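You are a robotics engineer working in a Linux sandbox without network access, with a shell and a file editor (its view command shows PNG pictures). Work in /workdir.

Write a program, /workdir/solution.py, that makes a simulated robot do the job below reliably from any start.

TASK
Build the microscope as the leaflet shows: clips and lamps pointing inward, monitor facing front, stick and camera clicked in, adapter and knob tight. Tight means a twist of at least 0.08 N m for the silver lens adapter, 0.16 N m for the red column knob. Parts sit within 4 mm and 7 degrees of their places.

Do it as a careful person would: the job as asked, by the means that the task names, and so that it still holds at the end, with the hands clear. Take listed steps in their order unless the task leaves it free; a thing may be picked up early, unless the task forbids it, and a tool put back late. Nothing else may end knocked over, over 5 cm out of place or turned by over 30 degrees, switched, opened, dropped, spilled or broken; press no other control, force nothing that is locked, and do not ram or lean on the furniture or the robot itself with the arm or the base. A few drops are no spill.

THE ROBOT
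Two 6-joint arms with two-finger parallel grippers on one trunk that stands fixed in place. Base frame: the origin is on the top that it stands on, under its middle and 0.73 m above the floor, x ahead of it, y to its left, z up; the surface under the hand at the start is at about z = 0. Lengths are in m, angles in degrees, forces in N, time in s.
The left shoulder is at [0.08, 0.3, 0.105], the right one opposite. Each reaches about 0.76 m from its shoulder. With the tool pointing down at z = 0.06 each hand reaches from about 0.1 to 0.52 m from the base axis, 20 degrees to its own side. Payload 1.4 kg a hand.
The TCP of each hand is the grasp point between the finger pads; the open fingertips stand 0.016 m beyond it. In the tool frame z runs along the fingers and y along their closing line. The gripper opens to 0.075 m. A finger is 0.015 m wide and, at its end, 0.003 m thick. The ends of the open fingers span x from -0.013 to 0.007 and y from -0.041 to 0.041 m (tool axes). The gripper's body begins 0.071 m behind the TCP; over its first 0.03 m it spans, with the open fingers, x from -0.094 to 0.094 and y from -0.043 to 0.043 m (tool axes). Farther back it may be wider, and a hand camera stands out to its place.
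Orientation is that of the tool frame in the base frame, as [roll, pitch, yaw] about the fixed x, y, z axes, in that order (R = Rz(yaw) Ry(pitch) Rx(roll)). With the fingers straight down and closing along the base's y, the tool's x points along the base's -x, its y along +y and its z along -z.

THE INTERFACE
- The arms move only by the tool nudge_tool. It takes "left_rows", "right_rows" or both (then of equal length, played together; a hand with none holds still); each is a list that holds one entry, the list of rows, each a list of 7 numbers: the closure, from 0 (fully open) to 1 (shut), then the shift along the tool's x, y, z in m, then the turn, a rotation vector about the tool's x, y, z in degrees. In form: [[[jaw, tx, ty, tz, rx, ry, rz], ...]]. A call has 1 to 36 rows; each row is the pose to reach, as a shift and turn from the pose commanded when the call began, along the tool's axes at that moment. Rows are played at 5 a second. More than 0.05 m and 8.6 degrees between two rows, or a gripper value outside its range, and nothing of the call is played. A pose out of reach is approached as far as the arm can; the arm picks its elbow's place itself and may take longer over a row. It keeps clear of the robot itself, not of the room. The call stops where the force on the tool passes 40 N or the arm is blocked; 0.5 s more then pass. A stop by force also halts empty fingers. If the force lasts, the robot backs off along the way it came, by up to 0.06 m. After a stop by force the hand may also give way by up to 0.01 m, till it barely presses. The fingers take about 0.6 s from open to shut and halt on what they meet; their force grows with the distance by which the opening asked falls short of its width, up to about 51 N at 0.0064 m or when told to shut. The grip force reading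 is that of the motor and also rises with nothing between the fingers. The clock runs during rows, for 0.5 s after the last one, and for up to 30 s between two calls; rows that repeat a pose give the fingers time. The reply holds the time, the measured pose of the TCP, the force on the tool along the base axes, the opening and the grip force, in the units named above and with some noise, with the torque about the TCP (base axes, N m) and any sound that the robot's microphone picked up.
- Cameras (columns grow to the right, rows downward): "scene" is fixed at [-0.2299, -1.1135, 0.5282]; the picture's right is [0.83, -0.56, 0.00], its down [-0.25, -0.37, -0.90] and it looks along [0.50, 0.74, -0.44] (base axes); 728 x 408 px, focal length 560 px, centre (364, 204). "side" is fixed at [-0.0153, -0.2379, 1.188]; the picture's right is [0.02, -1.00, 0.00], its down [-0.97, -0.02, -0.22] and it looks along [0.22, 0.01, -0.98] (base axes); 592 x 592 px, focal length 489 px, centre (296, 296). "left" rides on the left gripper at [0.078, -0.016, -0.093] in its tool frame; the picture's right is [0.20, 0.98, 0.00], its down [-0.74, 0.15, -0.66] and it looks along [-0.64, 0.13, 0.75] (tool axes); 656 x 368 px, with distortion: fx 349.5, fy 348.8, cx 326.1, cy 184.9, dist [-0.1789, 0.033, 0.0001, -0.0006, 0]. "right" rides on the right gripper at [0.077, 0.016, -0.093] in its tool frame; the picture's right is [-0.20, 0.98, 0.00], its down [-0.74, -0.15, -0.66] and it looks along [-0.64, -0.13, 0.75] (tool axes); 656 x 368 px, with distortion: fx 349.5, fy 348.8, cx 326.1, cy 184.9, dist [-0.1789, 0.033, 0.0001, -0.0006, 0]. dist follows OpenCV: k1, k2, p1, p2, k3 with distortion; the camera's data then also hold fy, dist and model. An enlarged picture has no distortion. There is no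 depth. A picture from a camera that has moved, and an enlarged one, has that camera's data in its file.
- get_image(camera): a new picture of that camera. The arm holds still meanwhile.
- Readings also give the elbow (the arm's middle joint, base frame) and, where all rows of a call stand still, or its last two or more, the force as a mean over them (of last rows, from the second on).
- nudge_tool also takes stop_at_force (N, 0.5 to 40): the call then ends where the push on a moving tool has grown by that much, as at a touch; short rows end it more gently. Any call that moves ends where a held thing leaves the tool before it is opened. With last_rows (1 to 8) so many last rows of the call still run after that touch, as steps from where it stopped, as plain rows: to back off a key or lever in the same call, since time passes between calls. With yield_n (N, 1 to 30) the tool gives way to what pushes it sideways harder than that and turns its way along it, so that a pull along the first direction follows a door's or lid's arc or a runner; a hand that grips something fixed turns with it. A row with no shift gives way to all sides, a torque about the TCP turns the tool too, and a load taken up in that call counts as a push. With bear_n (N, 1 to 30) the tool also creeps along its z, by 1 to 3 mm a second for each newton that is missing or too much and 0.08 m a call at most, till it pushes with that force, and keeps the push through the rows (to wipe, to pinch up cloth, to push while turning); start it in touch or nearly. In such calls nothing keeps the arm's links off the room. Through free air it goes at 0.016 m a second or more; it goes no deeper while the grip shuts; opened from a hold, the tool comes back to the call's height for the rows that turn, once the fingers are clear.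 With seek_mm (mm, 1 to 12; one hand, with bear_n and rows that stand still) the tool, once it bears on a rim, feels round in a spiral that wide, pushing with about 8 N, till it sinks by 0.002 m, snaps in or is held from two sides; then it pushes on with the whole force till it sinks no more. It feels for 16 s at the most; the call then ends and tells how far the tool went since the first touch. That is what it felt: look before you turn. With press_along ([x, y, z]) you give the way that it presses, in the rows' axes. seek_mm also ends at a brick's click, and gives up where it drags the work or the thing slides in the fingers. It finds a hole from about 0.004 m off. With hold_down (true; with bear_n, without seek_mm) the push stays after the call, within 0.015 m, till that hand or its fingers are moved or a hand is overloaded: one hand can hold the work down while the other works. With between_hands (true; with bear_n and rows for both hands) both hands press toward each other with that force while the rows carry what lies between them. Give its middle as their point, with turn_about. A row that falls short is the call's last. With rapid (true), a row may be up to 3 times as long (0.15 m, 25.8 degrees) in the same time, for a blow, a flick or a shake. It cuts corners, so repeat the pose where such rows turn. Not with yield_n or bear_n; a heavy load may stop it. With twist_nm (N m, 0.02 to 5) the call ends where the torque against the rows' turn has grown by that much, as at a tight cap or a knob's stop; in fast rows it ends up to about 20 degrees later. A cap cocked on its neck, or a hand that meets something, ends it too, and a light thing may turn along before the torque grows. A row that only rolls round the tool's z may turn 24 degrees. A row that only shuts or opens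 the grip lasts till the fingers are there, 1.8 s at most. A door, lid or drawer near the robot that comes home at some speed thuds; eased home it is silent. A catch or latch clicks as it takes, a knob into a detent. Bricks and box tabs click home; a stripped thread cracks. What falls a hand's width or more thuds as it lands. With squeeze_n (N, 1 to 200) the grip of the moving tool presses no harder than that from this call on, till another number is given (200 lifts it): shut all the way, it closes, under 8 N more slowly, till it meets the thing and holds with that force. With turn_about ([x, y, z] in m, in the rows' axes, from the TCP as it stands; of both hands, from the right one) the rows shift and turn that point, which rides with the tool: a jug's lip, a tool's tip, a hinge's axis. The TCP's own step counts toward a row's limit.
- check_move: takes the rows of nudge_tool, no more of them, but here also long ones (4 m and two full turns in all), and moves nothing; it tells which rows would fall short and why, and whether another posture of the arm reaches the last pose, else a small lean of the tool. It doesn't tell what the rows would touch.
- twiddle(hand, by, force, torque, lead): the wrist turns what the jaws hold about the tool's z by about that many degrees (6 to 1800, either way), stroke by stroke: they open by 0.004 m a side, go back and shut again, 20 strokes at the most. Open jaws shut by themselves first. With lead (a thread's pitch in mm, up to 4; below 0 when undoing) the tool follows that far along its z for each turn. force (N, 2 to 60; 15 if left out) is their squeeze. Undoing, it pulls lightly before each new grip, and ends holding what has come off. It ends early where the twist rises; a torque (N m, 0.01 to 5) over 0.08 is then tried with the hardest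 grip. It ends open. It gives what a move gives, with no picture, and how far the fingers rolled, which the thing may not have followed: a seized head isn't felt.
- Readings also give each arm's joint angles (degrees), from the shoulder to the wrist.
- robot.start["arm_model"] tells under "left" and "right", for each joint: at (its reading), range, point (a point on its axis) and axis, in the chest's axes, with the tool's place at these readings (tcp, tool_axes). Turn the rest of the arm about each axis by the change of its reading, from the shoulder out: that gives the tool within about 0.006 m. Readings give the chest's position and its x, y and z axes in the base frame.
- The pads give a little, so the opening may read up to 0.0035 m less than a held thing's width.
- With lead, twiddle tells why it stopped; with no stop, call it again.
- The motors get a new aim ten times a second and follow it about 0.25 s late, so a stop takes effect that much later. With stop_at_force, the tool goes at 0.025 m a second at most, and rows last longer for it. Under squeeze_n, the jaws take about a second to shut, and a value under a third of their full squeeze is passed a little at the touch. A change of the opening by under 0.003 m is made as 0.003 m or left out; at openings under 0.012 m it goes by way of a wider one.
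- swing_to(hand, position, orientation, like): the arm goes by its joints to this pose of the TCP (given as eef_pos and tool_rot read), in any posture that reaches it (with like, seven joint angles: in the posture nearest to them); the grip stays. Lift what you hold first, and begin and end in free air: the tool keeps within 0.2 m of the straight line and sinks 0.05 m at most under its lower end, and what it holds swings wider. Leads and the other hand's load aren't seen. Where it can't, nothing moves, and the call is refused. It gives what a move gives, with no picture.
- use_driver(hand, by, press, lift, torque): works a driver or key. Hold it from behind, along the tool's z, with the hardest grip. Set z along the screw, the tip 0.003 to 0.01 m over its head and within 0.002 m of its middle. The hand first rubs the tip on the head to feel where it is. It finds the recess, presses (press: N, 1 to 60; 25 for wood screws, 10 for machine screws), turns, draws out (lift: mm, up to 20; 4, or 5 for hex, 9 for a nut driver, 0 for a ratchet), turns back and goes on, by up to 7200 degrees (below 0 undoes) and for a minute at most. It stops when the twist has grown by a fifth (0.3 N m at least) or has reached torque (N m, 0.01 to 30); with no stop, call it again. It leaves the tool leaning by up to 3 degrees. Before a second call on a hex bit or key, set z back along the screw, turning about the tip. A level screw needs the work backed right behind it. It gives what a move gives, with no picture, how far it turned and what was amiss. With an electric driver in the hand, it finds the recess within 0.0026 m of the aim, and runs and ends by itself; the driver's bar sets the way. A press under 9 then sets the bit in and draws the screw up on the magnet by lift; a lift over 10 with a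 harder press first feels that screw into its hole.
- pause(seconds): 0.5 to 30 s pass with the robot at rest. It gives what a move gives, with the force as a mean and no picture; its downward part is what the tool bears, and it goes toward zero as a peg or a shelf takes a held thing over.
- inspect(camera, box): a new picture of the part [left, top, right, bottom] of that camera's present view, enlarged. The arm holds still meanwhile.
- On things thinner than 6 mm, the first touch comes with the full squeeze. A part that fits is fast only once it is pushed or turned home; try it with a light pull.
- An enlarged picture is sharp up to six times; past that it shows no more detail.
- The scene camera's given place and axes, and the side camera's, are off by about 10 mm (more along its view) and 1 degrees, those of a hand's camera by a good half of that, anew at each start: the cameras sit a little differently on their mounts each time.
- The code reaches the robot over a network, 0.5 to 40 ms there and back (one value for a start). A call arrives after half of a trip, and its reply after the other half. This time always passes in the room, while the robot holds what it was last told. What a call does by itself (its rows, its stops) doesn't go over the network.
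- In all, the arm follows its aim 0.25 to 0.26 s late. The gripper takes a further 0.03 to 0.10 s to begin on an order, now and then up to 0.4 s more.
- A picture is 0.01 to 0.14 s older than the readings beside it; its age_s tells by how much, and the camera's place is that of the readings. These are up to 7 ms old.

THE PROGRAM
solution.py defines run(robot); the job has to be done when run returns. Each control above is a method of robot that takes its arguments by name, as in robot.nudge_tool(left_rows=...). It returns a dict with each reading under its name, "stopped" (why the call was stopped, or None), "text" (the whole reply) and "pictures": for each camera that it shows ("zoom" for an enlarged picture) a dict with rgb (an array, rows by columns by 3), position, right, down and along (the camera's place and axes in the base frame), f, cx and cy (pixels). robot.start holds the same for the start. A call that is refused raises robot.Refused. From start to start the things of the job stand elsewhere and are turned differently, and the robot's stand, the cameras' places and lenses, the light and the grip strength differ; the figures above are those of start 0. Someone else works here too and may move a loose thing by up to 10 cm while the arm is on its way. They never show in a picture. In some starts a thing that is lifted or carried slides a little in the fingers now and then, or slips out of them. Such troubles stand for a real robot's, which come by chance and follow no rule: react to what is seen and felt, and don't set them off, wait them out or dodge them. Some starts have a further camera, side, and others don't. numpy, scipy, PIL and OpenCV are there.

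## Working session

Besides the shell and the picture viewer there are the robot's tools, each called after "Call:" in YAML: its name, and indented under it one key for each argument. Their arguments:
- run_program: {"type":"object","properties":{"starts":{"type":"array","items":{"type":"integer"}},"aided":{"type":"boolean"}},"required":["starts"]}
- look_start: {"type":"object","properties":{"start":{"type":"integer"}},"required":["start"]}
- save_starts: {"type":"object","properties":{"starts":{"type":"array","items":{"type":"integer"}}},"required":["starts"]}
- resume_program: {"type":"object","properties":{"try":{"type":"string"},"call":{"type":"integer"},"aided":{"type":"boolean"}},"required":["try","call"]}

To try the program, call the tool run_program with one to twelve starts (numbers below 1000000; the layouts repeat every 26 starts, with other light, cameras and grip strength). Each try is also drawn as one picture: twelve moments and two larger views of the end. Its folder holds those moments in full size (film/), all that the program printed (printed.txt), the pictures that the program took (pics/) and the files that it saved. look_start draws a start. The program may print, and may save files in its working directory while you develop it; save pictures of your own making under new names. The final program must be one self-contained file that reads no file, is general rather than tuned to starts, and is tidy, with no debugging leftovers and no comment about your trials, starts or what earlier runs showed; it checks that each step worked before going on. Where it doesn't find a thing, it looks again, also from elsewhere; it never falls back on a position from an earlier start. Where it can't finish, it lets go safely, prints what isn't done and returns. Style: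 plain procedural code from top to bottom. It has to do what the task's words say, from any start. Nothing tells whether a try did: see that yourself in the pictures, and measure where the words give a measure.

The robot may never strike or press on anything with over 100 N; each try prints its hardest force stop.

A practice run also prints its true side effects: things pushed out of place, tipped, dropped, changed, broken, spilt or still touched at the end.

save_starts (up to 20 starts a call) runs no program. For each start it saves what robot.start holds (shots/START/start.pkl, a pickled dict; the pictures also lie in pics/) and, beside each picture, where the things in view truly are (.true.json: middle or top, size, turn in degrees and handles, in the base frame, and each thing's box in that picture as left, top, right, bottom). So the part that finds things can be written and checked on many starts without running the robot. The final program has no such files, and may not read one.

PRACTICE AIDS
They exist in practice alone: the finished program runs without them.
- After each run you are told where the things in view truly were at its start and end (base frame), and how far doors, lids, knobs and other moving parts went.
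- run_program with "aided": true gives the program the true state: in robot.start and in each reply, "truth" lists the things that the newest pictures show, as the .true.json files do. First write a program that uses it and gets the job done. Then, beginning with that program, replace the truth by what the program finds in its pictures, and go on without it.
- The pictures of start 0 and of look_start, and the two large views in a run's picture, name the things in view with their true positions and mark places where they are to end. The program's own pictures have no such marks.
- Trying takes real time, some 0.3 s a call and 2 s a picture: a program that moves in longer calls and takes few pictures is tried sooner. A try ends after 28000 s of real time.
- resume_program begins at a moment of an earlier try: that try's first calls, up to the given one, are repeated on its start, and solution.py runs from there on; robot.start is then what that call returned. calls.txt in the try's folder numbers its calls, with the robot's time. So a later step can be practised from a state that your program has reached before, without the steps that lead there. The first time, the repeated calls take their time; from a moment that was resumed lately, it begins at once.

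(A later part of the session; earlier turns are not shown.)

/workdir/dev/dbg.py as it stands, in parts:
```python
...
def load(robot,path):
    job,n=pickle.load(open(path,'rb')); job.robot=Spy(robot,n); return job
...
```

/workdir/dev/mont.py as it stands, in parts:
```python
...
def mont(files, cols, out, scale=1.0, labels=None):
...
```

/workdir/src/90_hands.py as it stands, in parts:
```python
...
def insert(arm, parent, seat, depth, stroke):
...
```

```bash
cd /workdir/runs; grep -n "=====" 017_start3/log.txt; awk '/===== stick/,0' 017_start3/log.txt | cut -c1-200 | head -90
```

```text
54:===== plate
72:===== clip
92:===== clip
119:===== stick
===== stick
   plan stick 0.06 r+48
   [202] r stick 0.60 d=[ 1.9  2.6 -0.2 -0.   0.   0.6] err=[ 1.7 -0.4 -0.5] tilt=[ 0.  -0.1] yaw=0.7
   [204] r stick 0.75 d=[ 2.  -2.1  0.5 -0.  -0.1 -6. ] err=[ 4.2 -1.9  0. ] tilt=[-0.1 -0.1] yaw=-5.3
   [210] r stick 0.55 d=[-3.7 -0.3  0.9 -0.   1.   0.1] err=[ 1.8 -1.4  0.8] tilt=[0.8 0. ] yaw=-0.2
   [210] close_on r tool [ 321.87 -153.62   41.1 ] q [ 37. -16.  59. -87.  20.  19.] F [-0.2, 0.3, -0.3] M [0.03, -0.08, 0.02] open 8.1 t 410.1
   [212] r stick 0.54 d=[-2.  -0.4  0.5 -0.  -0.8  0. ] err=[-0.7 -1.6  1.3] tilt=[ 0.4 -0.1] yaw=-0.4
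[212] saved held3
   [214] r stick 0.62 d=[ 0.4 -0.2 -0.7 -0.1 -0.4  0.1] err=[-0.7 -2.4  0. ] tilt=[-1.5 -0.1] yaw=0.1
   [215] r base 0.54 d=[-0.6 -0.8 -0.   0.   0.1 -0.2] 
   [219] r stick 0.46 d=[-1.4 -0.1  0.4 -0.   0.9  0. ] err=[-2.1 -1.   0.7] tilt=[ 1.1 -0. ] yaw=-0.1
   [220] r base 0.57 d=[-0.8 -0.5  0.1  0.1  0.  -0.2] 
   [221] swept [ 4.6  0.3  0.2  0.1 -0.9 -0.5] [-0.4, 0.1, 1.4] q [ 14. -31.  66. -83.  11.  10.]
   [222] to 4.5 [ 8.5  1.5 10.3  0.3 -1.8 -0.4] [-0.8, -0.4, 4.7]
   [223] to 15.0 [ 4.6  0.6 10.4  0.1 -1.2 -0.4] [0.9, -0.4, -3.7]
   [224] r stick 0.49 d=[-0.5 -0.   0.4  0.   0.4 -0. ] err=[-2.1 -1.   0.9] tilt=[-0.8 -0.2] yaw=0.5
   [225] r base 0.58 d=[-0.6 -0.   0.   0.   0.  -0.1] 
   [229] r stick 0.48 d=[ 1.3 -0.1 -0.6 -0.  -0.8  0. ] err=[-1.3 -0.8  0.1] tilt=[-0.8 -0.1] yaw=0.1
   [230] r base 0.58 d=[-0.7 -0.1  0.3  0.1  0.  -0.1] 
   [231] swept [-0.3  0.3 -2.7 -0.2 -0.   0.1] [-4.2, 0.4, 3.3] q [ 15. -31.  66. -81.  11.  10.]
   [232] to 4.5 [-0.2  0.2  7.1 -0.2  0.1  0.3] [-5.9, 0.5, 4.8]
   [233] to 15.0 [-0.5  0.2 13.2 -0.1 -0.2  0.4] [0.2, -0.6, -3.4]
   [234] r stick 0.48 d=[ 0.2 -0.   0.2 -0.  -0.   0. ] err=[-1.6 -1.1  0.8] tilt=[-0.2  0. ] yaw=0.3
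   [235] r base 0.59 d=[-0.7 -0.1  0.4  0.1  0.  -0.1] 
   [236] swept [ 0.  -0.4 -0.7  0.1 -0.1  0.4] [-7.3, 1.0, 6.1] q [ 14. -32.  65. -81.   9.   9.]
   [237] to 4.5 [ 0.1 -0.4  9.2  0.1 -0.1  1. ] [-6.5, 0.2, 9.5]
   [238] to 15.0 [ 0.9 -0.1 10.9  0.2 -0.2  0.9] [-0.6, 1.1, -2.8]
   [239] r stick 0.46 d=[-1.2 -0.   0.6 -0.   0.6  0. ] err=[-2.4 -1.4  0.9] tilt=[ 0.4 -0.3] yaw=-0.1
   [240] r base 0.54 d=[-0.6 -0.6  0.3  0.   0.  -0.2] 
   [241] swept [ 7.   1.3  0.6  0.3 -1.5 -0. ] [-2.3, 0.6, 1.2] q [ 14. -31.  66. -84.  11.  10.]
   [242] to 4.5 [12.8  2.6 10.6  0.8 -2.7 -0.4] [-0.1, 1.7, 4.3]
   [243] to 15.0 [12.2  2.1 11.   0.8 -2.5 -0.4] [-0.9, 1.8, -2.5]
   [244] r stick 0.57 d=[ 1.7 -0.1 -0.5 -0.  -0.6  0. ] err=[ 0.8 -1.9  0.9] tilt=[-3.  -0.8] yaw=-0.5
   [245] r base 0.60 d=[-1.5 -0.8  0.4  0.  -0.  -0.2] 
   [248] r stick 0.52 d=[ 0.1 -0.3 -0.1 -0.  -0.3  0.1] err=[-0.1 -1.8  0.4] tilt=[-0.2 -0.3] yaw=0.1
   [249] r base 0.58 d=[-0.8 -0.5  0.2  0.   0.  -0.2] 
   [250] swept [ 0.5  0.9 -1.7 -0.   0.1  0.2] [-2.2, 0.4, 2.2] q [ 14. -31.  65. -80.  11.  10.]
   [251] to 4.5 [ 0.6  0.8  7.8 -0.2  0.2  0.3] [-5.6, -1.0, 7.0]
   [252] to 15.0 [ 2.2  0.5 14.2 -0.1 -0.5  0.3] [-0.9, -0.2, -2.9]
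   [253] r stick 0.50 d=[-0.6 -0.2 -0.1 -0.   0.1  0. ] err=[-0.8 -1.1  0.3] tilt=[-0.3  0.1] yaw=0.2
   [254] r base 0.58 d=[-0.9 -0.6  0.3  0.1 -0.  -0.2] 
   [255] swept [ 0.   0.1 -2.5 -0.1  0.3  0.1] [-3.3, 1.0, 3.2] q [ 13. -31.  65. -81.   9.   8.]
   [256] to 4.5 [ 0.1  0.3  7.4 -0.1  0.3  1.4] [-4.3, -0.8, 5.4]
   [257] to 15.0 [ 1.7  0.9 13.8  0.  -0.7  1.5] [-0.1, -0.5, -2.2]
   [258] r stick 0.51 d=[-0.  -0.1  0.2 -0.  -0.2  0. ] err=[-0.7 -0.9  0.4] tilt=[-1.  -0.2] yaw=0.4
   [259] r base 0.56 d=[-0.6 -0.2  0.3  0.1  0.  -0.1] 
   [260] swept [ 5.5  2.2  0.2  0.3 -0.9  0.2] [-1.8, 0.7, -0.8] q [ 15. -30.  65. -82.  12.  11.]
   [261] to 4.5 [10.6  3.6 10.3  0.5 -1.7 -1. ] [-0.6, 1.0, 2.6]
   [262] to 15.0 [ 8.4  2.8 12.5  0.3 -1.6 -0.7] [-1.5, -0.2, -3.3]
   [263] r stick 0.50 d=[ 0.1 -0.3  0.1 -0.1 -0.4  0. ] err=[-0.6 -1.8  0.9] tilt=[-2.  -0.3] yaw=0.2
   [264] r base 0.54 d=[-0.8 -0.9  0.3  0.   0.  -0.2] 
   [266] r stick 0.48 d=[-0.2 -0.1 -0.3 -0.   0.4  0. ] err=[-1.4 -1.4  0.6] tilt=[ 0.1 -0.3] yaw=0.2
   [267] r base 0.56 d=[-0.7 -0.8  0.2 -0.   0.  -0.2] 
   [268] swept [-0.4  0.9 -1.7  0.3  0.1  0.1] [-1.3, 1.5, 1.4] q [ 14. -31.  65. -80.  10.  10.]
   [269] to 4.5 [-0.4  1.   8.2  0.3  0.1  0.2] [-4.4, 1.2, 5.8]
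   [270] to 15.0 [ 2.6  0.9 16.1  0.5 -0.5  0.1] [-1.7, 0.7, -3.6]
real s 554 in calls 501 cpu 53 MB 674
```

```bash
cd /workdir/runs; tail -30 017_start1/log.txt | cut -c1-200; cat 017_start1/printed.txt | tail -30; tail -12 017_start1/calls.txt | cut -c1-250
```

```text
   [18] l base 0.56 d=[14.3  7.6  7.5 -1.7 -0.3  2. ] 
   [21] l base 0.67 d=[ 1.3  1.3  1.3  0.4  0.3 -0.1] 
   [23] l base 0.70 d=[ 0.  -0.8  0.4 -0.3  0.6  0.2] 
   [25] l base 0.51 d=[-1.   0.7 -0.2  0.3  0.5 -0. ] 
   [27] l base 0.53 d=[ 0.2 -0.4  0.8 -0.   0.4 -0.1] 
   [29] l base 0.59 d=[-0.3 -0.1  0.9 -0.2  0.4  0.1] 
   [31] l base 0.60 d=[ 0.  -0.   0.8 -0.1  0.4  0.3] 
   [33] l base 0.51 d=[ 0.1 -0.1  0.1  0.1 -0.  -0.1] 
   [35] l base 0.58 d=[ 0.2  0.6 -0.7 -0.2 -0.1  0.1] 
   [37] l base 0.61 d=[ 0.9 -1.5  0.1  0.  -0.1 -0. ] 
   [39] l base 0.53 d=[ 0.1 -0.5 -0.2 -0.1  0.1 -0.2] 
   [41] l base 0.63 d=[-0.2 -0.2  0.9 -0.1  0.3  0.2] 
   [43] l base 0.56 d=[ 0.5 -0.1  0.7  0.1  0.3 -0.1] 
   [45] l base 0.58 d=[ 0.1  0.2  0.7  0.1 -0.1  0.1] 
   [50] r base 0.64 d=[-0.5  2.9 13.1  1.4  1.1 -0.6] 
   [53] r base 0.50 d=[-5.1  2.8 -0.9  0.1  0.6  0.2] 
   [55] r base 0.64 d=[ 1.2  0.2  0.7  0.2  0.3 -0.3] 
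   [57] r base 0.57 d=[-1.9  1.2  4.   0.5  0.3  0. ] 
   [59] r base 0.56 d=[-0.8  0.8  1.   0.3  0.3 -0.2] 
   [61] r base 0.57 d=[-0.6 -0.6 -0.9  0.1 -0.1  0. ] 
   [63] r base 0.59 d=[-0.6  0.2  0.3  0.1 -0.1  0.2] 
   [65] r base 0.63 d=[-0.1 -0.1  0.1  0.1  0.4 -0.2] 
   [67] r base 0.51 d=[ 0.7  0.8 -0.8  0.1  0.4 -0. ] 
   [69] r base 0.60 d=[-0.4  0.4 -0.2  0.1  0.2 -0.1] 
   [71] r base 0.57 d=[ 0.5  0.3  0.5  0.   0.  -0. ] 
   [73] r base 0.57 d=[-2.   0.6  0.   0.2  0.2  0.2] 
   [75] r base 0.60 d=[-0.6  0.2  0.2 -0.1  0.1  0. ] 
   [77] r base 0.63 d=[ 0.3 -0.  -0.6  0.1  0.2 -0. ] 
base [264.65 179.59   0.     0.     0.    -0.08]
real s 339 in calls 288 cpu 50 MB 822
                  ~~~~~~^^^^^
  File "/workdir/dev/micro.py", line 1073, in survey
    pics += views_of(job, apply(base, [(x + shift, y + shift, 0)])[0], 0.135, 2)
            ~~~~~~~~^^^^^^^^^^^^^^^^^^^^^^^^^^^^^^^^^^^^^^^^^^^^^^^^^^^^^^^^^^^^
  File "/workdir/dev/micro.py", line 876, in views_of
    make_room(arm)
    ~~~~~~~~~^^^^^
  File "/workdir/dev/micro.py", line 869, in make_room
    park(other_arm(arm))
    ~~~~^^^^^^^^^^^^^^^^
  File "/workdir/dev/micro.py", line 865, in park
    travel(arm, PARKED[arm.hand])
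    ~~~~~~^^^^^^^^^^^^^^^^^^^^^^^
  File "/workdir/dev/micro.py", line 590, in travel
    if play(arm, path)["stopped"]:
       ~~~~^^^^^^^^^^^
  File "/workdir/dev/micro.py", line 495, in play
    reply = send(arm, rows, **options)
  File "/workdir/dev/micro.py", line 481, in send
    reply = arm.job.robot.nudge_tool(**{arm.hand + "_rows": [np.array(rows).tolist()]}, **options)
  File "/workdir/dev/dbg.py", line 24, in g
    t=time.time(); r=f(**kw); s.spent+=time.time()-t; s.n+=1; s.last=r if k not in('inspect','get_image','check_move') else s.last
                     ~^^^^^^
           ~~~~~~~~~~~~^^
Refused: row 1 steps farther than a row can; nothing moved
real s 339 in calls 288 cpu 50 MB 822
150 365.2 s nudge_tool
151 365.2 s inspect
152 368.3 s nudge_tool
153 368.3 s inspect
154 372.1 s nudge_tool
155 372.1 s inspect
156 374.4 s nudge_tool
157 374.4 s inspect
158 376.4 s nudge_tool
159 376.4 s inspect
160 379.1 s nudge_tool
161 379.1 s inspect
```

```bash
cd /workdir/runs; awk '/===== plate/,0' 017_start0/log.txt | cut -c1-190 | grep -v "saved"
```

```text
===== plate
   plan plate 0.00 r+0
   [114] r plate 0.79 d=[-0.3 -0.  -0.8  0.   0.1  0.2] err=[ 0.2 -0.  -0.8] tilt=[0. 0.] yaw=-0.3
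   [116] r plate 0.74 d=[ 0.4  0.5 -0.8  0.1 -0.1  0. ] err=[-0.3  0.3 -1.6] tilt=[ 0.1 -0. ] yaw=-0.3
   [125] r plate 0.73 d=[ 2.4 -0.1  1.3 -0.1 -0.4  0. ] err=[ 1.1  0.6 -0.7] tilt=[ 0.1 -0.2] yaw=-0.5
   [125] close_on r tool [ 239.98 -115.75   15.73] q [ 52.  11.  29. -39.  -0. -38.] F [-2.0, -2.1, 1.1] M [-0.1, 0.09, 0.02] open 55.2 t 294.1
   [127] r plate 0.66 d=[-0.1 -0.1 -0.1 -0.   0.1 -0.1] err=[ 1.4 -0.4  0.3] tilt=[-0.2 -0.5] yaw=-0.5
   [129] r plate 0.81 d=[-0.6  0.2 -0.3  0.  -0.1 -0. ] err=[ 0.4  0.  -0.5] tilt=[-0.2  0.2] yaw=0.2
   [130] r base 0.51 d=[-0.6  0.7 -0.4  0.2 -0.  -0.2] 
   [131] swept [-1.4  0.4  1.   0.1 -0.  -0.4] [-2.8, 0.4, 6.8] q [-18. -17.  45. -28.  -1.  73.]
   [132] to 14.5 [-1.5 -0.1 20.8  0.1 -0.2 -0.5] [-1.2, 0.1, 12.0]
   [133] to 25.0 [-1.5  0.1 21.1  0.  -0.2 -0.4] [-0.5, -0.2, 0.6]
   [134] r plate 0.84 d=[-0.1  0.1  0.  -0.  -0.1 -0.1] err=[ 0.2 -0.  -0.2] tilt=[-0.1 -0.1] yaw=0.3
   [135] r base 0.53 d=[-0.1  0.  -0.2 -0.   0.  -0. ] 
   [143] r plate 0.83 d=[-0.   0.1  0.   0.  -0.2 -0. ] err=[-0.   0.7  0.1] tilt=[0.2 0.2] yaw=-0.0
   [144] r base 0.52 d=[-0.4  0.4 -0.1 -0.   0.2  0. ] 
   [145] swept [ 0.3  0.  -6.  -0.   0.3 -0.1] [-2.6, 0.6, -1.3] q [-18. -15.  45. -30.  -0.  72.]
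   [146] to 14.5 [ 0.1  0.  14.1  0.1  0.4 -0.1] [0.3, 0.1, -2.1]
   [147] to -2.0 [ 0.4 -0.2  0.1  0.2  0.6  0.1] [-0.5, 0.1, 3.8]
plate off [ 0.21  0.45  0.12 -0.64  0.18  0.08]
   [150] r plate 0.83 d=[ 0.  -0.6 -0.3  0.6 -0.3 -0. ] err=[-0.1  0.3 -0.2] tilt=[0.2 0.2] yaw=0.1
   [151] r base 0.55 d=[-0.6 -0.1  0.2  0.   0.  -0.1] 
150 plate after 0.83 [-0.2  0.  -0.4 -0.2 -0.2  0.2] err=[ 0.4  0.1 -0. ] tilt=[0. 0.] yaw=0.0
===== clip
   plan first clip 0.00 r+0
   [155] r first clip 0.61 d=[-0.4  0.7  0.1  0.1  0.   2.1] err=[ 1.   1.  -0.2] tilt=[-0.1 -0.1] yaw=1.1
   [157] r first clip 0.67 d=[-0.1 -0.5 -0.1 -0.   0.  -1.2] err=[ 0.5  0.9 -0.3] tilt=[-0.  -0.1] yaw=-0.1
   [161] r first clip 0.65 d=[ 1.1  0.3  0.3 -0.   0.4  0. ] err=[ 0.7  0.1 -0.3] tilt=[ 0.2 -0.2] yaw=-0.3
   [161] close_on r tool [ 158.13 -111.92   17.07] q [ 71.  -0.  41. -41.  -0. -48.] F [-0.7, -0.1, 0.7] M [0.05, -0.03, 0.01] open 13.9 t 349.7
   [163] r first clip 0.68 d=[ 0.1  0.5  0.2  0.  -0.2  0.1] err=[ 1.5  0.  -0.2] tilt=[-0.  -0.3] yaw=-0.1
   [165] r first clip 0.69 d=[-0.   0.2 -0.2 -0.1  0.3 -0. ] err=[ 0.2  0.5 -0.1] tilt=[-0.8 -0.8] yaw=0.2
   [166] r base 0.66 d=[-0.1 -0.3 -0.2  0.1  0.1 -0.1] 
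   [168] r first clip 0.66 d=[ 0.7  0.4  1.   0.  -0.7  0.1] err=[ 0.8 -0.8  0.7] tilt=[0.3 0.4] yaw=-0.2
   [169] r base 0.70 d=[ 0.1 -0.6 -0.2  0.1  0.  -0.1] 
   [170] swept [ 0.3 -0.  -5.3  0.4 -0.1 -0.3] [1.7, 1.3, 0.8] q [ 21. -15.  45. -30.  -1. -69.]
   [171] to 4.5 [ 0.2 -0.1  4.3  0.4 -0.1 -0.3] [1.3, 0.2, 1.2]
   [172] to -2.0 [ 0.6  0.3  1.   0.5 -0.3 -0.2] [-2.0, 1.4, 5.3]
clip off [-0.3   0.64  1.    0.27  0.51 -0.16]
   [175] r first clip 0.67 d=[ 0.3 -0.1 -0.3 -0.  -0.1 -0.1] err=[ 1.2 -0.9  0.6] tilt=[-0.2 -0.4] yaw=-0.4
   [176] r base 0.71 d=[ 0.2 -0.4 -0.1  0.1  0.  -0.1] 
175 clip after 0.67 [ 0.2  0.5  0.6  0.2  0.4 -0.3] err=[ 0.4 -0.3 -0. ] tilt=[0. 0.] yaw=0.0
===== clip
   plan second clip 0.06 r+18
   [179] r second clip 0.63 d=[ 0.2 -1.4 -1.3 -0.  -0.1  1.2] err=[-0.1  0.8 -1.6] tilt=[0.1 0.1] yaw=-0.3
   [181] r second clip 0.66 d=[ 0.3 -0.1 -0.4 -0.  -0.   0.3] err=[-0.2  0.5 -2. ] tilt=[0.1 0.2] yaw=-0.1
   [185] r second clip 0.68 d=[ 0.6  0.2  0.4 -0.  -0.1  0. ] err=[ 0.2  0.  -1.6] tilt=[0.1 0.2] yaw=-0.0
   [185] close_on r tool [267.59   2.91  16.77] q [ 55.  20.  17. -53.  -7. -23.] F [-0.6, -0.9, 1.9] M [0.04, 0.09, -0.02] open 13.9 t 378.8
   [187] r second clip 0.63 d=[ 0.3  0.2  0.1  0.  -0.   0. ] err=[ 0.2 -0.4 -1.4] tilt=[0.3 0.7] yaw=0.1
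   [190] r second clip 0.64 d=[-1.  -0.4 -0.7 -0.   0.9 -0. ] err=[-0.4 -2.  -0.4] tilt=[-0.3  1. ] yaw=-0.7
   [191] r base 0.54 d=[-0.5 -0.7  0.  -0.  -0.  -0. ] 
   [194] r second clip 0.74 d=[ 0.7  0.   0.2  0.  -0.7 -0. ] err=[-0.1 -1.  -0.2] tilt=[ 0.  -0.5] yaw=0.1
   [195] r base 0.55 d=[-0.7 -0.4 -0.1  0.   0.  -0. ] 
   [196] swept [-2.6 -1.4  0.5  0.   0.  -0.1] [-1.8, 1.0, 6.5] q [-16. -19.  45. -30.  17.  74.]
   [197] to 4.5 [-2.6 -1.6 10.3  0.   0.  -0.1] [-1.7, 1.7, 11.9]
   [198] to 15.0 [-1.2 -1.9 11.2 -0.1 -0.3 -0. ] [2.5, 1.4, 0.9]
   [199] r second clip 0.74 d=[-0.  -0.1  0.1  0.  -0.  -0. ] err=[-0.3 -1.8  0.2] tilt=[-0.3  0.1] yaw=-0.1
   [200] r base 0.54 d=[-0.4 -0.8  0.1 -0.  -0.  -0.1] 
   [201] swept [ 0.2 -0.6 -8.3  0.2 -0.3 -0.1] [1.1, -0.2, 0.3] q [-15. -18.  47. -33.  17.  74.]
   [202] to 4.5 [ 0.5 -0.5  2.4  0.1 -0.5 -0.1] [1.5, -1.7, -0.2]
   [203] to -2.0 [ 0.3 -1.2 -0.2  0.1 -0.6 -0.2] [0.7, 0.6, 5.8]
clip off [-1.24 -0.31 -0.19 -0.63 -0.09 -0.2 ]
   [206] r second clip 0.83 d=[ 1.3 -0.  -0.   0.5  0.2  0.2] err=[ 0.4 -0.3 -0.1] tilt=[-0.2  0.2] yaw=-0.1
   [207] r base 0.60 d=[-0.3  0.2  0.2 -0.   0.1  0. ] 
206 clip after 0.83 [-1.  -0.1 -0.4 -0.3  0.2 -0.1] err=[ 0.4  0.5 -0. ] tilt=[0. 0.] yaw=0.0
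===== stick
   plan stick 0.06 r+48
   [210] r stick 0.65 d=[ 0.6  1.7  1.2 -0.1 -0.1 -3.8] err=[ 2.4 -0.8 -0.2] tilt=[-0.2  0. ] yaw=-4.2
   [212] r stick 0.71 d=[-0.2 -1.2  0.1 -0.1  0.   3.9] err=[ 2. -2. -0.] tilt=[-0.1  0.1] yaw=-0.2
   [218] r stick 0.62 d=[-0.1  0.2  0.3  0.1  0.1  0. ] err=[ 2.4 -2.3  0.2] tilt=[-0.   0.2] yaw=-0.2
   [218] close_on r tool [ 310.93 -141.25   41.08] q [ 46. -12.  55. -79.  33.  36.] F [-0.9, -0.4, 0.6] M [-0.03, -0.04, 0.06] open 8.2 t 430.4
   [220] r stick 0.72 d=[ 0.1  0.3 -0.   0.1  0.5  0. ] err=[ 2.1 -1.5 -0.5] tilt=[0.4 0.2] yaw=0.0
   [222] r stick 0.61 d=[-0.5  0.  -0.1  0.  -0.1  0. ] err=[ 0.4 -1.1 -0.4] tilt=[-0.   0.3] yaw=-0.5
   [223] r base 0.57 d=[-0.7 -1.3 -0.  -0.1  0.1 -0.2] 
   [225] r stick 0.55 d=[ 0.3  0.3 -0.1  0.1 -0.2  0. ] err=[ 0.4 -0.7  0.4] tilt=[0.  0.1] yaw=-0.2
   [226] r base 0.57 d=[-0.6 -1.  -0.  -0.1  0.1 -0.2] 
   [227] swept [ 1.  -0.  -2.9 -0.3 -0.1  0.1] [-1.4, -0.5, 2.8] q [ 16. -34.  67. -80.  12.  11.]
   [228] to 4.5 [ 1.  -0.1  6.7 -0.3 -0.1  0.1] [-5.2, -0.4, 7.6]
   [229] to -2.0 [ 0.6 -0.3  2.7 -0.4  0.4  0.2] [-7.8, -0.1, 13.2]
   [230] press r tool [ 311.41 -259.07   44.67] q [ 16. -33.  67. -81.  12.  11.] F [-8.6, -0.3, 13.9] M [0.04, 0.29, 0.01] open 8.2 t 448.6
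   [231]  heard: snap
   [231] press r tool [ 311.98 -259.2    39.61] q [ 16. -32.  68. -83.  12.  11.] F [-14.1, -2.5, 19.1] M [0.08, 0.36, 0.06] open 8.2 t 451.2
stick off [ 1.15 -0.22 -3.26 -0.48  0.2   0.18]
   [234] r stick 0.63 d=[0.6 0.6 1.9 0.3 0.  0.1] err=[ 0.9 -0.5 -1.6] tilt=[0.4 0.3] yaw=0.1
   [235] r base 0.62 d=[ 0.  -0.2  0.2 -0.3 -0.1 -0. ] 
234 stick after 0.63 [ 1.4 -0.5 -1.6 -0.1  0.4  0.1] err=[-0.6  0.1 -0. ] tilt=[0. 0.] yaw=0.0
===== lamp
   plan first lamp 0.01 r+6
   [238] r first lamp 0.60 d=[-0.9  0.7 -1.3 -0.1  0.1  0.5] err=[ 0.8  1.  -2.6] tilt=[0. 0.] yaw=0.1
   [240] r first lamp 0.73 d=[ 1.4 -1.8 -0.6 -0.1  0.  -0.5] err=[ 2.2 -0.8 -3.1] tilt=[0.1 0.2] yaw=-0.4
   [249] r first lamp 0.69 d=[ 1.1 -0.   2.3  0.1 -0.8 -0.1] err=[ 2.5 -1.2 -2.6] tilt=[-0.5  0.2] yaw=-0.4
   [249] close_on r tool [315.27 -82.78  33.84] q [ 38.  21.  11. -36.   4.  39.] F [0.0, -0.7, -0.6] M [0.03, 0.01, -0.01] open 21.0 t 469.0
   [251] r first lamp 0.67 d=[-0.6  0.  -0.1  0.1  0.3 -0.1] err=[ 1.5 -1.2 -2.7] tilt=[0.5 0.8] yaw=-0.5
   [253] r first lamp 0.78 d=[-0.3  0.   0.   0.   0.5  0. ] err=[-0.  -1.1 -1.7] tilt=[-0.3 -0.3] yaw=0.2
   [254] r base 0.60 d=[-0.4 -1.3 -0.2 -0.  -0.1 -0.1] 
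   [255] swept [ 0.2 -0.3 -4.7 -0.1 -0.3 -0.4] [0.2, -0.1, 0.0] q [ 12. -17.  47. -29.   6. 103.]
   [256] to 6.5 [ 0.4 -0.1  6.1 -0.  -0.4 -0.4] [1.4, 0.6, 2.1]
   [257] to -2.0 [ 0.4 -0.6 -0.8 -0.  -0.7 -0.4] [0.3, 0.0, 3.7]
lamp off [ 0.58  0.45 -0.76  0.68 -0.03 -0.35]
   [260] r first lamp 0.64 d=[-1.  -0.3 -0.2 -0.7 -0.   0.2] err=[ 0.4 -1.2 -1.2] tilt=[-0.1  0.1] yaw=-0.3
   [261] r base 0.60 d=[ 0.  -0.1 -0.   0.   0.   0.1] 
260 lamp after 0.64 [ 0.7  0.  -1.2  0.1 -0.1 -0.4] err=[ 0.4 -0.4 -0. ] tilt=[0. 0.] yaw=0.0
===== lamp
   plan second lamp 0.15 r+0
   [264] r second lamp 0.51 d=[-0.1 -2.  -1.9 -0.1  0.   0.5] err=[ 2.  -0.7 -3.1] tilt=[-0.1  0. ] yaw=0.2
   [266] r second lamp 0.64 d=[ 0.4 -0.2 -0.4  0.   0.  -0.5] err=[ 2.4 -0.9 -3.5] tilt=[-0.  0.] yaw=-0.4
   [270] r second lamp 0.73 d=[ 0.5  0.1  0.7  0.   1.6 -0.1] err=[ 2.  -0.8 -3.7] tilt=[2.1 0.1] yaw=-0.7
   [270] close_on r tool [317.21 -24.56  34.59] q [ 42.  34.  -8. -25.  -0.  44.] F [-3.0, -2.7, 0.9] M [0.0, -0.07, 0.02] open 21.0 t 499.5
   [272] r second lamp 0.70 d=[-0.   0.3 -0.2 -0.1  0.6 -0. ] err=[ 1.9 -1.5 -3.6] tilt=[3.3 0.6] yaw=-0.6
   [275] r second lamp 0.66 d=[ 0.1 -0.2  0.5  0.1 -1.2 -0.1] err=[ 0.8  3.1 -2.6] tilt=[-0.1 -1.7] yaw=0.1
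   [276] r base 0.58 d=[-0.   0.9 -0.2  0.1 -0.   0.1] 
   [277] swept [-0.6  0.1 -6.6  0.1  0.2  0.3] [0.8, -0.5, 0.6] q [ -18.  -15.   47.  -31.   -1. -108.]
   [278] to 6.5 [-0.6  0.7  6.3  0.   0.2  0.4] [-0.8, -0.8, -1.3]
   [279] to -2.0 [-0.4  0.8 -0.8  0.   0.   0.5] [-0.3, -1.3, 4.6]
lamp off [ 0.85  0.36 -0.83  0.05 -0.04  0.54]
   [282] r second lamp 0.74 d=[-0.6  0.2 -0.   0.2 -0.2  0.1] err=[-0.2  0.8 -1.2] tilt=[ 0.2 -0.3] yaw=-0.3
   [283] r base 0.60 d=[-0.4 -0.1  0.2  0.1  0.  -0. ] 
282 lamp after 0.74 [ 1.2  0.1 -1.2  0.2 -0.2  0.7] err=[ 0.3 -0.4 -0. ] tilt=[0. 0.] yaw=-1.0
===== long sleeve
   plan long sleeve 0.23 r+54
   [287] r long sleeve 0.68 d=[-0.4 -0.4 -1.  -0.2  0.3 -0.2] err=[ 0.3 -0.4 -1.6] tilt=[0.3 0.1] yaw=0.4
   [289] r long sleeve 0.85 d=[ 2.1 -2.2  0.4 -0.2 -0.  -2.9] err=[ 1.3 -3.4 -1.3] tilt=[0.3 0.3] yaw=-2.5
   [295] r long sleeve 0.68 d=[-0.6 -0.2  1.6  0.   0.2  0.1] err=[ 1.  -3.  -0.6] tilt=[0.5 0.3] yaw=-2.3
   [295] close_on r tool [ 395.97 -168.44   68.33] q [ 38.   4.  34. -68.  47.  52.] F [0.1, 2.2, 0.2] M [0.03, -0.09, -0.04] open 29.4 t 545.5
   [297] r long sleeve 0.68 d=[ 0.2  0.1  0.1  0.1 -0.1  0. ] err=[ 1.3 -3.2 -0.2] tilt=[1.1 0.7] yaw=-2.4
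   [299] r long sleeve 0.69 d=[-0.1 -0.  -0.   0.  -0.   0. ] err=[ 1.2 -1.  -0.3] tilt=[ 0.2 -0.2] yaw=-2.3
   [300] r base 0.00 d=[-0.  0.  0.  0. -0. -0.] 
   [307] r long sleeve 0.69 d=[-0.1  0.  -0.1  0.   0.   0. ] err=[ 1.4 -0.   0.1] tilt=[0.1 0. ] yaw=-1.0
   [308] r base 0.00 d=[ 0.  0. -0. -0.  0.  0.] 
   [309] swept [ 0.7 -0.9 -2.7  0.3 -0.5 -0.2] [-1.0, 1.0, 0.6] q [ -6. -34.  24. -44.  -5.  -3.]
   [310] to 162.5 [  0.6  -1.4 165.5   0.1  -1.1  -0.2] [1.2, 1.5, -1.6]
   [311] to 173.0 [  1.2  -1.6 173.4   0.   -1.5  -0.2] [-1.5, 1.3, -4.6]
   [312] r long sleeve 0.69 d=[ 0.1 -0.1  0.1  0.1 -0.1  0. ] err=[ 2.4 -1.5  0.5] tilt=[-1.6 -0. ] yaw=-1.2
   [313] r base 0.00 d=[-0.  0.  0. -0. -0.  0.] 
   [315] r long sleeve 0.69 d=[-0.   0.2 -0.1  0.1  0.1 -0. ] err=[ 1.5 -0.1  0. ] tilt=[ 0.2 -0.3] yaw=-1.0
   [316] r base 0.00 d=[-0.  0.  0.  0. -0.  0.] 
   [317] swept [ 0.4 -0.7 -3.2 -0.1 -0.2 -0. ] [0.7, 0.0, 1.5] q [ -6. -34.  24. -43.  -5.  -4.]
   [318] to 162.5 [ -0.   -0.5 165.7  -0.2  -0.6   0.1] [0.7, -0.2, 1.5]
   [319] to 173.0 [ -2.5  -0.2 171.3  -0.3  -0.2   0.2] [-0.2, 1.9, -0.6]
   [320] r long sleeve 0.69 d=[-0.  -0.3  0.2  0.  -0.2  0.1] err=[ 1.5 -1.5  0.5] tilt=[-0.4  0.3] yaw=-1.6
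   [321] r base 0.00 d=[-0.  0.  0. -0.  0. -0.] 
   [324] r long sleeve 0.70 d=[-0.2  0.1 -0.1  0.1  0.2 -0. ] err=[1.7 0.3 0.3] tilt=[0.3 0.1] yaw=-1.1
   [325] r base 0.00 d=[-0. -0. -0. -0.  0. -0.] 
   [326] swept [ 0.3 -0.5 -3.4 -0.3  0.  -0.2] [-0.7, -0.1, 1.3] q [ -6. -34.  23. -43.  -5.  -4.]
   [327] to 162.5 [  0.3  -1.4 164.6  -0.4  -0.3   0.4] [1.3, 0.7, 3.2]
   [329] to -2.0 [ 0.5 -0.7  0.5 -0.1 -0.4  0.3] [-3.0, -0.7, 3.5]
long sleeve off [ 0.49 -0.67  0.49 -0.13 -0.41  0.3 ]
   [332] r long sleeve 0.88 d=[-0.3 -0.5 -0.5  0.   0.3 -1.6] err=[ 1.3 -1.   0. ] tilt=[-0.1  0.1] yaw=-2.3
   [333] r base 0.49 d=[ 0.1 -0.6 -0.8 -0.   0.1 -0.1] 
332 long sleeve after 0.88 [ 0.1 -0.5  0.9 -0.1 -0.2 -1.2] err=[ 1.   0.2 -0. ] tilt=[0. 0.] yaw=-1.0
===== focus arm
   plan focus arm 0.05 r+42
   [338] r focus arm 0.83 d=[-0.6 -0.8 -0.3  0.  -0.1  1.7] err=[-0.3 -0.2 -0.3] tilt=[-0.1 -0. ] yaw=0.2
   [340] r focus arm 0.74 d=[-1.4 -0.  -0.7  0.2  0.   1.5] err=[-0.9  0.7 -0.7] tilt=[-0.  -0.2] yaw=0.0
   [338] r focus arm 0.83 d=[ 0.   0.  -0.   0.  -0.1  0. ] err=[-0.3 -0.2 -0.3] tilt=[-0.2 -0. ] yaw=0.2
   [340] r focus arm 0.74 d=[-0.7  0.7 -0.3  0.2  0.  -0.2] err=[-0.9  0.6 -0.6] tilt=[-0.1 -0.2] yaw=-0.0
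   [338] r focus arm 0.28 d=[ 1.9 -3.3  0.   0.   0.  -3.3] err=[-91.5   6.9   0. ] tilt=[-0.  0.] yaw=-177.2
   [340] r focus arm 0.20 d=[-1.3 -1.  -0.1 -0.  -0.   0.2] err=[-88.3   4.5  -0.1] tilt=[ 0. -0.] yaw=-173.8
   [342] r focus arm 0.67 d=[-21.    0.8   0.    0.   -0.1   2.3] err=[0.7 1.1 0. ] tilt=[-0.1 -0. ] yaw=0.8
   [338] r focus arm 0.83 d=[-21.8  -0.6  -0.2   0.   -0.1   1.7] err=[-0.2 -0.2 -0.2] tilt=[-0.1  0. ] yaw=0.2
   [340] r focus arm 0.74 d=[-22.6   0.2  -0.7   0.2  -0.    1.5] err=[-0.9  0.6 -0.7] tilt=[-0.  -0.2] yaw=0.0
   [342] r focus arm 0.66 d=[ 0.7  1.1 -0.1  0.   0.1  0.6] err=[ 0.5  0.8 -0.3] tilt=[-0.1 -0. ] yaw=0.8
   [338] r focus arm 0.83 d=[-0.  -0.  -0.   0.  -0.1  0. ] err=[-0.3 -0.2 -0.3] tilt=[-0.2  0. ] yaw=0.2
   [340] r focus arm 0.74 d=[-0.7  0.7 -0.3  0.2  0.  -0.2] err=[-0.9  0.6 -0.5] tilt=[-0.1 -0.2] yaw=-0.0
   [342] r focus arm 0.23 d=[16.6  5.1  0.7 -0.   0.1  2.1] err=[-85.8   9.6   0.7] tilt=[-0.1 -0. ] yaw=-179.4
   [338] r focus arm 0.27 d=[14.4  1.6  0.1 -0.   0.  -4.2] err=[-83.   12.8   0.1] tilt=[-0. -0.] yaw=174.3
   [340] r focus arm 0.27 d=[16.9  5.9 -0.4 -0.1  0.   2.1] err=[-86.1   8.9  -0.4] tilt=[-0.1 -0.1] yaw=-179.3
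   [342] r focus arm 0.22 d=[-4.8  8.   0.1 -0.  -0.   2.2] err=[-90.   15.6   0.1] tilt=[ 0. -0.] yaw=173.2
   [338] r focus arm 0.28 d=[-6.6  8.8  0.1  0.  -0.   2.5] err=[-88.5  14.3   0.1] tilt=[0. 0.] yaw=173.5
   [340] r focus arm 0.24 d=[-3.6 13.8 -0.8 -0.1 -0.   9. ] err=[-92.6  10.3  -0.8] tilt=[ 0.  -0.1] yaw=-179.9
   [342] r focus arm 0.20 d=[21.2  2.9 -0.5 -0.   0.   3.6] err=[-8.4 -5.1 -0.5] tilt=[0. 0.] yaw=-5.4
   [338] r focus arm 0.41 d=[19.9  8.5  0.3  0.   0.1  9.1] err=[-8.1  0.6  0.3] tilt=[ 0.1 -0. ] yaw=0.1
   [340] r focus arm 0.74 d=[26.9 10.3 -0.6  0.2  0.   9. ] err=[-1.   0.6 -0.6] tilt=[-0.  -0.1] yaw=0.0
   [342] r focus arm 0.67 d=[1.3 0.3 0.  0.  0.  0.7] err=[ 0.4  0.7 -0.6] tilt=[ 0.  -0.2] yaw=0.7
   [338] r focus arm 0.82 d=[ 0.7 -0.7  0.1 -0.  -0.   0.2] err=[-0.3 -0.2 -0.6] tilt=[-0.1 -0.1] yaw=0.2
   [340] r focus arm 0.75 d=[ 0.   0.2 -0.2  0.1  0.   0. ] err=[-0.9  0.8 -0.8] tilt=[-0.  -0.3] yaw=0.0
   [338] r focus arm 0.23 d=[-19.5  -5.6  -0.    0.   -0.  -11.5] err=[-106.9    8.6   -0. ] tilt=[0. 0.] yaw=-178.0
   [340] r focus arm 0.18 d=[ 2.8  4.5 -0.2 -0.  -0.   2.4] err=[-127.8   -4.3   -0.2] tilt=[ 0. -0.] yaw=-164.1
   [342] r focus arm 0.24 d=[-17.4   5.4  -0.1  -0.   -0.   -4.1] err=[-97.   16.9  -0.1] tilt=[ 0. -0.] yaw=174.4
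   [338] r focus arm 0.28 d=[-16.6  13.8  -0.1   0.   -0.    2.9] err=[-99.    8.6  -0.1] tilt=[0. 0.] yaw=-178.6
   [340] r focus arm 0.22 d=[-20.7  11.1  -0.4  -0.1  -0.    0.7] err=[-94.5  10.8  -0.4] tilt=[ 0.  -0.1] yaw=179.2
   [342] r focus arm 0.12 d=[-13.5  -3.6   0.6   0.   -0.    2. ] err=[10.3 13.   0.6] tilt=[-0. -0.] yaw=30.5
   [338] r focus arm 0.43 d=[-21.8   3.2  -0.   -0.   -0.1 -18.2] err=[ 0.1 16.2 -0. ] tilt=[-0.1  0. ] yaw=10.3
   [340] r focus arm 0.34 d=[-22.9   1.6  -0.1   0.   -0.  -19.9] err=[-0.3 14.2 -0.1] tilt=[-0. -0.] yaw=8.7
   [342] r focus arm 0.28 d=[ 0.8 -0.6  0.   0.   0.  -0.5] err=[ 0.9 15.6  0. ] tilt=[-0.1 -0. ] yaw=9.8
   [338] r focus arm 0.43 d=[-0.1 -0.4 -0.1 -0.  -0.  -0.2] err=[ 0.  15.8 -0.1] tilt=[-0.1  0. ] yaw=10.1
   [340] r focus arm 0.34 d=[-0.6 -0.9 -0.2  0.1 -0.  -1.1] err=[-0.4 15.2 -0.3] tilt=[-0.1 -0.1] yaw=9.2
   [342] r focus arm 0.11 d=[-10.1   0.4   0.2   0.   -0.    5.1] err=[32.3  3.9  0.2] tilt=[-0. -0.] yaw=11.1
   [338] r focus arm 0.23 d=[-20.2  -5.8  -0.1  -0.   -0.1  -5.4] err=[22.3 -2.3 -0.1] tilt=[-0.1  0.1] yaw=0.6
   [340] r focus arm 0.14 d=[-12.7  -2.   -0.4   0.   -0.1  -1.5] err=[29.7  1.5 -0.4] tilt=[-0.1 -0. ] yaw=4.5
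   plan focus arm 0.05 r+42
   [345] r focus arm 0.45 d=[ 0.6 -0.6  0.2 -0.2  0.3  0.1] err=[-0.  -0.6 -0.2] tilt=[0.2 0.1] yaw=0.2
   [347] r focus arm 0.50 d=[ 0.2  2.1 -0.   0.1  0.1  0.4] err=[ 0.4  1.5 -0.2] tilt=[ 0.3 -0. ] yaw=0.6
   [352] r focus arm 0.63 d=[-1.1 -0.   0.8 -0.1 -0.   0.2] err=[-0.1  1.  -0.2] tilt=[ 0.3 -0.1] yaw=-0.3
   [352] close_on r tool [ 303.48 -522.5    17.84] q [-52.   0.  47. -78. -29. -38.] F [0.9, -1.5, 1.5] M [-0.02, 0.01, -0.02] open 37.6 t 637.3
   [354] r focus arm 0.55 d=[ 0.4  0.1 -0.  -0.1 -0.   0. ] err=[-0.7  0.6 -0.4] tilt=[ 1.2 -1.2] yaw=-0.2
   [356] r focus arm 0.54 d=[-0.4  0.   0.3 -0.1 -0.1  0.3] err=[-0.1 -1.5  0.6] tilt=[0.1 0.4] yaw=-0.5
   [357] r base 0.00 d=[-0.  0. -0. -0. -0. -0.] 
   [365] r focus arm 0.52 d=[ 0.3  0.1 -0.  -0.1 -0.1  0.2] err=[ 0.1 -0.8  0.6] tilt=[ 0.2 -0.1] yaw=-0.3
   [366] r base 0.00 d=[-0.  0.  0. -0.  0. -0.] 
   [367] swept [-0.1 -0.9 -7.4 -0.2  0.7 -0.3] [1.0, -0.4, 0.5] q [ -5. -27.  26. -39.  -3.  -3.]
   [368] to 84.5 [-0.8 -1.  81.2 -0.2  1.2 -0.1] [-2.6, 0.6, -4.3]
   [369] to -2.0 [-0.8 -1.   0.4 -0.1  1.2 -0. ] [0.0, 0.8, 3.2]
focus arm off [-0.79 -0.94  0.44 -0.11  1.18 -0.01]
   [372] r focus arm 0.50 d=[-0.2  0.1 -0.4 -0.  -2.1 -0.2] err=[-0.7 -0.7  1.1] tilt=[-0.9  0.1] yaw=-0.2
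   [373] r base 0.59 d=[-0.2 -0.6 -0.9 -0.   0.1 -0. ] 
372 focus arm after 0.5 [-1.  -0.2  1.  -0.1 -1.  -0.2] err=[0.3 0.2 1. ] tilt=[0. 0.] yaw=0.0
===== lens
   plan lens 0.04 r+30
   [376] r lens 0.46 d=[-1.7 -1.7  0.7 -0.1  0.1 -0. ] err=[-2.1 -0.8  0.4] tilt=[ 0.3 -0. ] yaw=0.0
   [378] r lens 0.49 d=[0.5 0.7 0.3 0.  0.  0. ] err=[-1.6 -0.1  0.7] tilt=[ 0.3 -0. ] yaw=0.0
   [387] r lens 0.47 d=[-0.3 -1.7  0.  -0.2  0.1  0. ] err=[-2.6 -1.  -0.2] tilt=[ 0.4 -0. ] yaw=0.0
   [387] close_on r tool [ 189.18 -600.42   82.84] q [-62.  -3.  30. -53.  14.  24.] F [-0.9, 1.3, 0.2] M [-0.09, -0.03, -0.02] open 39.3 t 681.2
   [389] r lens 0.48 d=[-0.1 -0.  -0.   0.2  0.1  0. ] err=[-3.2 -0.   0.5] tilt=[ 1.4 -2.3] yaw=0.0
   [391] r lens 0.45 d=[ 0.1 -0.4 -0.1  0.  -0.   0. ] err=[ 1.8 -2.5  0.6] tilt=[0.6 0.7] yaw=0.0
   [392] r focus arm 0.54 d=[-0.9 -0.2  0.3  0.1 -0.6 -0.4] err=[-0.6 -0.   1.3] tilt=[-0.6 -0.1] yaw=-0.4
   [395] r lens 0.45 d=[-0.1 -0.3  0.1  0.2  0.1  0. ] err=[ 2.6 -2.7  0.9] tilt=[-0.4 -0.1] yaw=0.0
   [396] r focus arm 0.52 d=[-0.7 -1.7  0.6  0.  -0.7 -0.5] err=[-0.4 -1.5  1.6] tilt=[-0.7 -0.1] yaw=-0.5
   [397] swept [ 1.4 -1.1 -5.  -0.9 -0.1  0. ] [0.7, 2.5, 0.7] q [  5. -34.  22. -15.  18.  32.]
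   [398] to 51.0 [ 1.4 -1.4 49.7 -0.8 -0.  -0.1] [1.3, 0.7, 2.2]
   [399] to -2.0 [ 2.6 -0.7 -2.1 -0.7 -0.2  0.2] [1.1, 0.0, 1.1]
lens off [ 0.76 -2.59 -2.11 -0.54  0.51  0.16]
   [402] r lens 0.39 d=[ 0.2  1.2  0.4 -0.7 -0.3 -0. ] err=[ 2.4 -1.6  1.3] tilt=[-1.6  0.8] yaw=0.0
   [403] r focus arm 0.58 d=[-0.8 -0.1  0.5  0.1 -0.8 -0.4] err=[-0.5  0.1  1.5] tilt=[-0.8 -0.1] yaw=-0.3
402 lens after 0.39 [-0.2 -2.2 -1.4 -1.2  0.4 -0. ] err=[ 1.  -0.9  3.5] tilt=[0. 0.] yaw=0.0
real s 787 in calls 721 cpu 67 MB 679
```

```bash
cd /workdir/dev; python3 -c "
import pickle
L=pickle.load(open('/workdir/runs/017_start0/log.pkl','rb'))
seen={}
for n,k,kw,r in L:
    for t in r.get('truth') or []:
        seen[t['name']]=(n,t)
for k,(n,t) in seen.items(): print(n,t)
"; cat /workdir/runs/017_start0/printed.txt | tail -5; ls /workdir/runs/017_start0 /workdir/runs/017_start0/film
```

```text
403 {'name': 'blue stage plate', 'centre': [0.24, -0.32, 0.025], 'size': [0.11, 0.056, 0.01], 'yaw': 90.0, 'tilt': 0, 'foot_top_z': [0.02, 0.03]}
403 {'name': 'stage clip', 'centre': [0.24, -0.286, 0.037], 'size': [0.038, 0.015, 0.014], 'yaw': -90.0, 'tilt': 0, 'foot_top_z': [0.03, 0.044]}
403 {'name': 'spot lamp', 'centre': [0.24, -0.25, 0.053], 'size': [0.043, 0.022, 0.09], 'yaw': -90.0, 'tilt': 0, 'foot_top_z': [0.008, 0.098]}
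403 {'name': 'long column sleeve', 'centre': [0.333, -0.32, 0.059], 'size': [0.03, 0.03, 0.078], 'yaw': -89.0, 'tilt': 0, 'foot_top_z': [0.02, 0.098]}
403 {'name': 'short column sleeve', 'centre': [0.404, -0.058, 0.023], 'size': [0.03, 0.03, 0.046], 'yaw': -120.0, 'tilt': 0, 'foot_top_z': [0.0, 0.046]}
403 {'name': 'focus arm', 'centre': [0.284, -0.32, 0.111], 'size': [0.05, 0.137, 0.028], 'yaw': -90.0, 'tilt': 2, 'foot_top_z': [0.095, 0.127]}
403 {'name': 'zoom lens', 'centre': [0.24, -0.319, 0.112], 'size': [0.046, 0.046, 0.092], 'yaw': -8.0, 'tilt': 2, 'foot_top_z': [0.065, 0.159]}
403 {'name': 'grey monitor bracket', 'centre': [0.483, -0.525, 0.011], 'size': [0.165, 0.036, 0.022], 'yaw': -105.0, 'tilt': 0, 'foot_top_z': [0.0, 0.022]}
403 {'name': 'small monitor', 'centre': [0.437, -0.751, 0.045], 'size': [0.1, 0.014, 0.08], 'yaw': -110.0, 'tilt': 0, 'foot_top_z': [0.005, 0.085]}
403 {'name': 'red memory stick', 'centre': [0.317, -0.258, 0.033], 'size': [0.009, 0.018, 0.046], 'yaw': -90.0, 'tilt': 0, 'foot_top_z': [0.01, 0.056]}
403 {'name': 'silver lens adapter', 'centre': [0.248, -0.691, 0.012], 'size': [0.036, 0.036, 0.024], 'yaw': -97.0, 'tilt': 0, 'foot_top_z': [0.0, 0.024]}
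403 {'name': 'blue camera', 'centre': [0.295, -0.603, 0.021], 'size': [0.042, 0.042, 0.041], 'yaw': -63.0, 'tilt': 0, 'foot_top_z': [0.0, 0.041]}
403 {'name': 'red column knob', 'centre': [0.381, -0.621, 0.009], 'size': [0.032, 0.031, 0.018], 'yaw': -113.0, 'tilt': 0, 'foot_top_z': [0.0, 0.018]}
403 {'name': 'microscope base', 'centre': [0.265, -0.32, 0.101], 'size': [0.2, 0.19, 0.202], 'yaw': -90.0, 'tilt': 0, 'foot_top_z': [0.0, 0.202]}
86 {'name': 'white dock', 'centre': [0.36, 0.445, 0.026], 'size': [0.018, 0.066, 0.034], 'yaw': -90.0, 'tilt': 0, 'foot_top_z': [0.009, 0.043]}
82 {'name': 'black divider', 'centre': [0.411, 0.152, 0.036], 'size': [0.004, 0.07, 0.062], 'yaw': 0.0, 'tilt': 0, 'foot_top_z': [0.005, 0.067]}
297 {'name': 'wooden lamp holder', 'centre': [0.316, -0.084, 0.009], 'size': [0.17, 0.04, 0.018], 'yaw': -91.0, 'tilt': 0, 'foot_top_z': [0.0, 0.018]}
44 {'name': 'charging rack leaflet', 'centre': [0.569, 0.42, 0.133], 'size': [0.42, 0.193, 0.265], 'yaw': -90.0, 'tilt': 0, 'foot_top_z': [0.0, 0.265]}
285 {'name': 'microscope leaflet', 'centre': [0.564, -0.1, 0.133], 'size': [0.42, 0.193, 0.265], 'yaw': -90.0, 'tilt': 0, 'foot_top_z': [0.0, 0.265]}
387 {'name': 'wooden monitor holder', 'centre': [0.437, -0.751, 0.009], 'size': [0.112, 0.044, 0.018], 'yaw': -110.0, 'tilt': 0, 'foot_top_z': [0.0, 0.018]}
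108 {'name': 'red scrap tray', 'centre': [0.15, -0.98, 0.012], 'size': [0.115, 0.085, 0.024], 'yaw': -90.0, 'tilt': 0, 'foot_top_z': [0.0, 0.024]}
282 lamp after 0.74 [ 1.2  0.1 -1.2  0.2 -0.2  0.7] err=[ 0.3 -0.4 -0. ] tilt=[0. 0.] yaw=-1.0
332 long sleeve after 0.88 [ 0.1 -0.5  0.9 -0.1 -0.2 -1.2] err=[ 1.   0.2 -0. ] tilt=[0. 0.] yaw=-1.0
372 focus arm after 0.5 [-1.  -0.2  1.  -0.1 -1.  -0.2] err=[0.3 0.2 1. ] tilt=[0. 0.] yaw=0.0
402 lens after 0.39 [-0.2 -2.2 -1.4 -1.2  0.4 -0. ] err=[ 1.  -0.9  3.5] tilt=[0. 0.] yaw=0.0
real s 787 in calls 721 cpu 67 MB 679
/workdir/runs/017_start0:
calls.txt
done0.pkl
done1.pkl
done2.pkl
done3.pkl
done4.pkl
done5.pkl
done6.pkl
done7.pkl
done8.pkl
film
film.png
fits
held0.pkl
held1.pkl
held2.pkl
held3.pkl
held4.pkl
held5.pkl
held6.pkl
held7.pkl
held8.pkl
log.pkl
log.txt
pics
pics.pkl
printed.txt
solution.py
surveyed.pkl

/workdir/runs/017_start0/film:
00_0s.png
01_27s.png
02_59s.png
03_88s.png
04_120s.png
05_158s.png
06_224s.png
07_304s.png
08_389s.png
09_484s.png
10_598s.png
11_706s.png
```

```bash
cd /workdir/runs/017_start0/fits; ls | tail -22; python3 - <<'E'
import sys; sys.path.insert(0,'/workdir/dev')
print(open('/workdir/dev/mont.py').read())
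E
```

```text
0340_focus_arm.jpg
0342_focus_arm.jpg
0345_focus_arm.jpg
0347_focus_arm.jpg
0352_focus_arm.jpg
0354_focus_arm.jpg
0356_focus_arm.jpg
0357_base.jpg
0365_focus_arm.jpg
0366_base.jpg
0372_focus_arm.jpg
0373_base.jpg
0376_lens.jpg
0378_lens.jpg
0387_lens.jpg
0389_lens.jpg
0391_lens.jpg
0392_focus_arm.jpg
0395_lens.jpg
0396_focus_arm.jpg
0402_lens.jpg
0403_focus_arm.jpg
import sys, cv2, numpy as np
def mont(files, cols, out, scale=1.0, labels=None):
    ims=[cv2.imread(f) if isinstance(f,str) else f for f in files]
    ims=[cv2.resize(i,None,fx=scale,fy=scale,interpolation=cv2.INTER_AREA if scale<1 else cv2.INTER_CUBIC) if i is not None else np.zeros((10,10,3),np.uint8) for i in ims]
    h=max(i.shape[0] for i in ims); w=max(i.shape[1] for i in ims)
    rows=(len(ims)+cols-1)//cols
    M=np.zeros((rows*h,cols*w,3),np.uint8)
    for k,i in enumerate(ims):
        r,c=divmod(k,cols); M[r*h:r*h+i.shape[0],c*w:c*w+i.shape[1]]=i
        lab=labels[k] if labels else (files[k].split('/')[-1] if isinstance(files[k],str) else str(k))
        cv2.putText(M,lab,(c*w+4,r*h+16),0,0.5,(0,255,255),1)
    cv2.imwrite(out,M)
if __name__=='__main__':
    mont(sys.argv[4:],int(sys.argv[2]),sys.argv[1],float(sys.argv[3]))
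```

```bash
cd /workdir/runs/017_start0/fits; python3 /workdir/dev/mont.py /tmp/a.png 2 1.0 0376_lens.jpg 0391_lens.jpg 0402_lens.jpg 0403_focus_arm.jpg; python3 -c "
import cv2; print(cv2.imread('/tmp/a.png').shape)"
```

```text
(746, 1312, 3)
```

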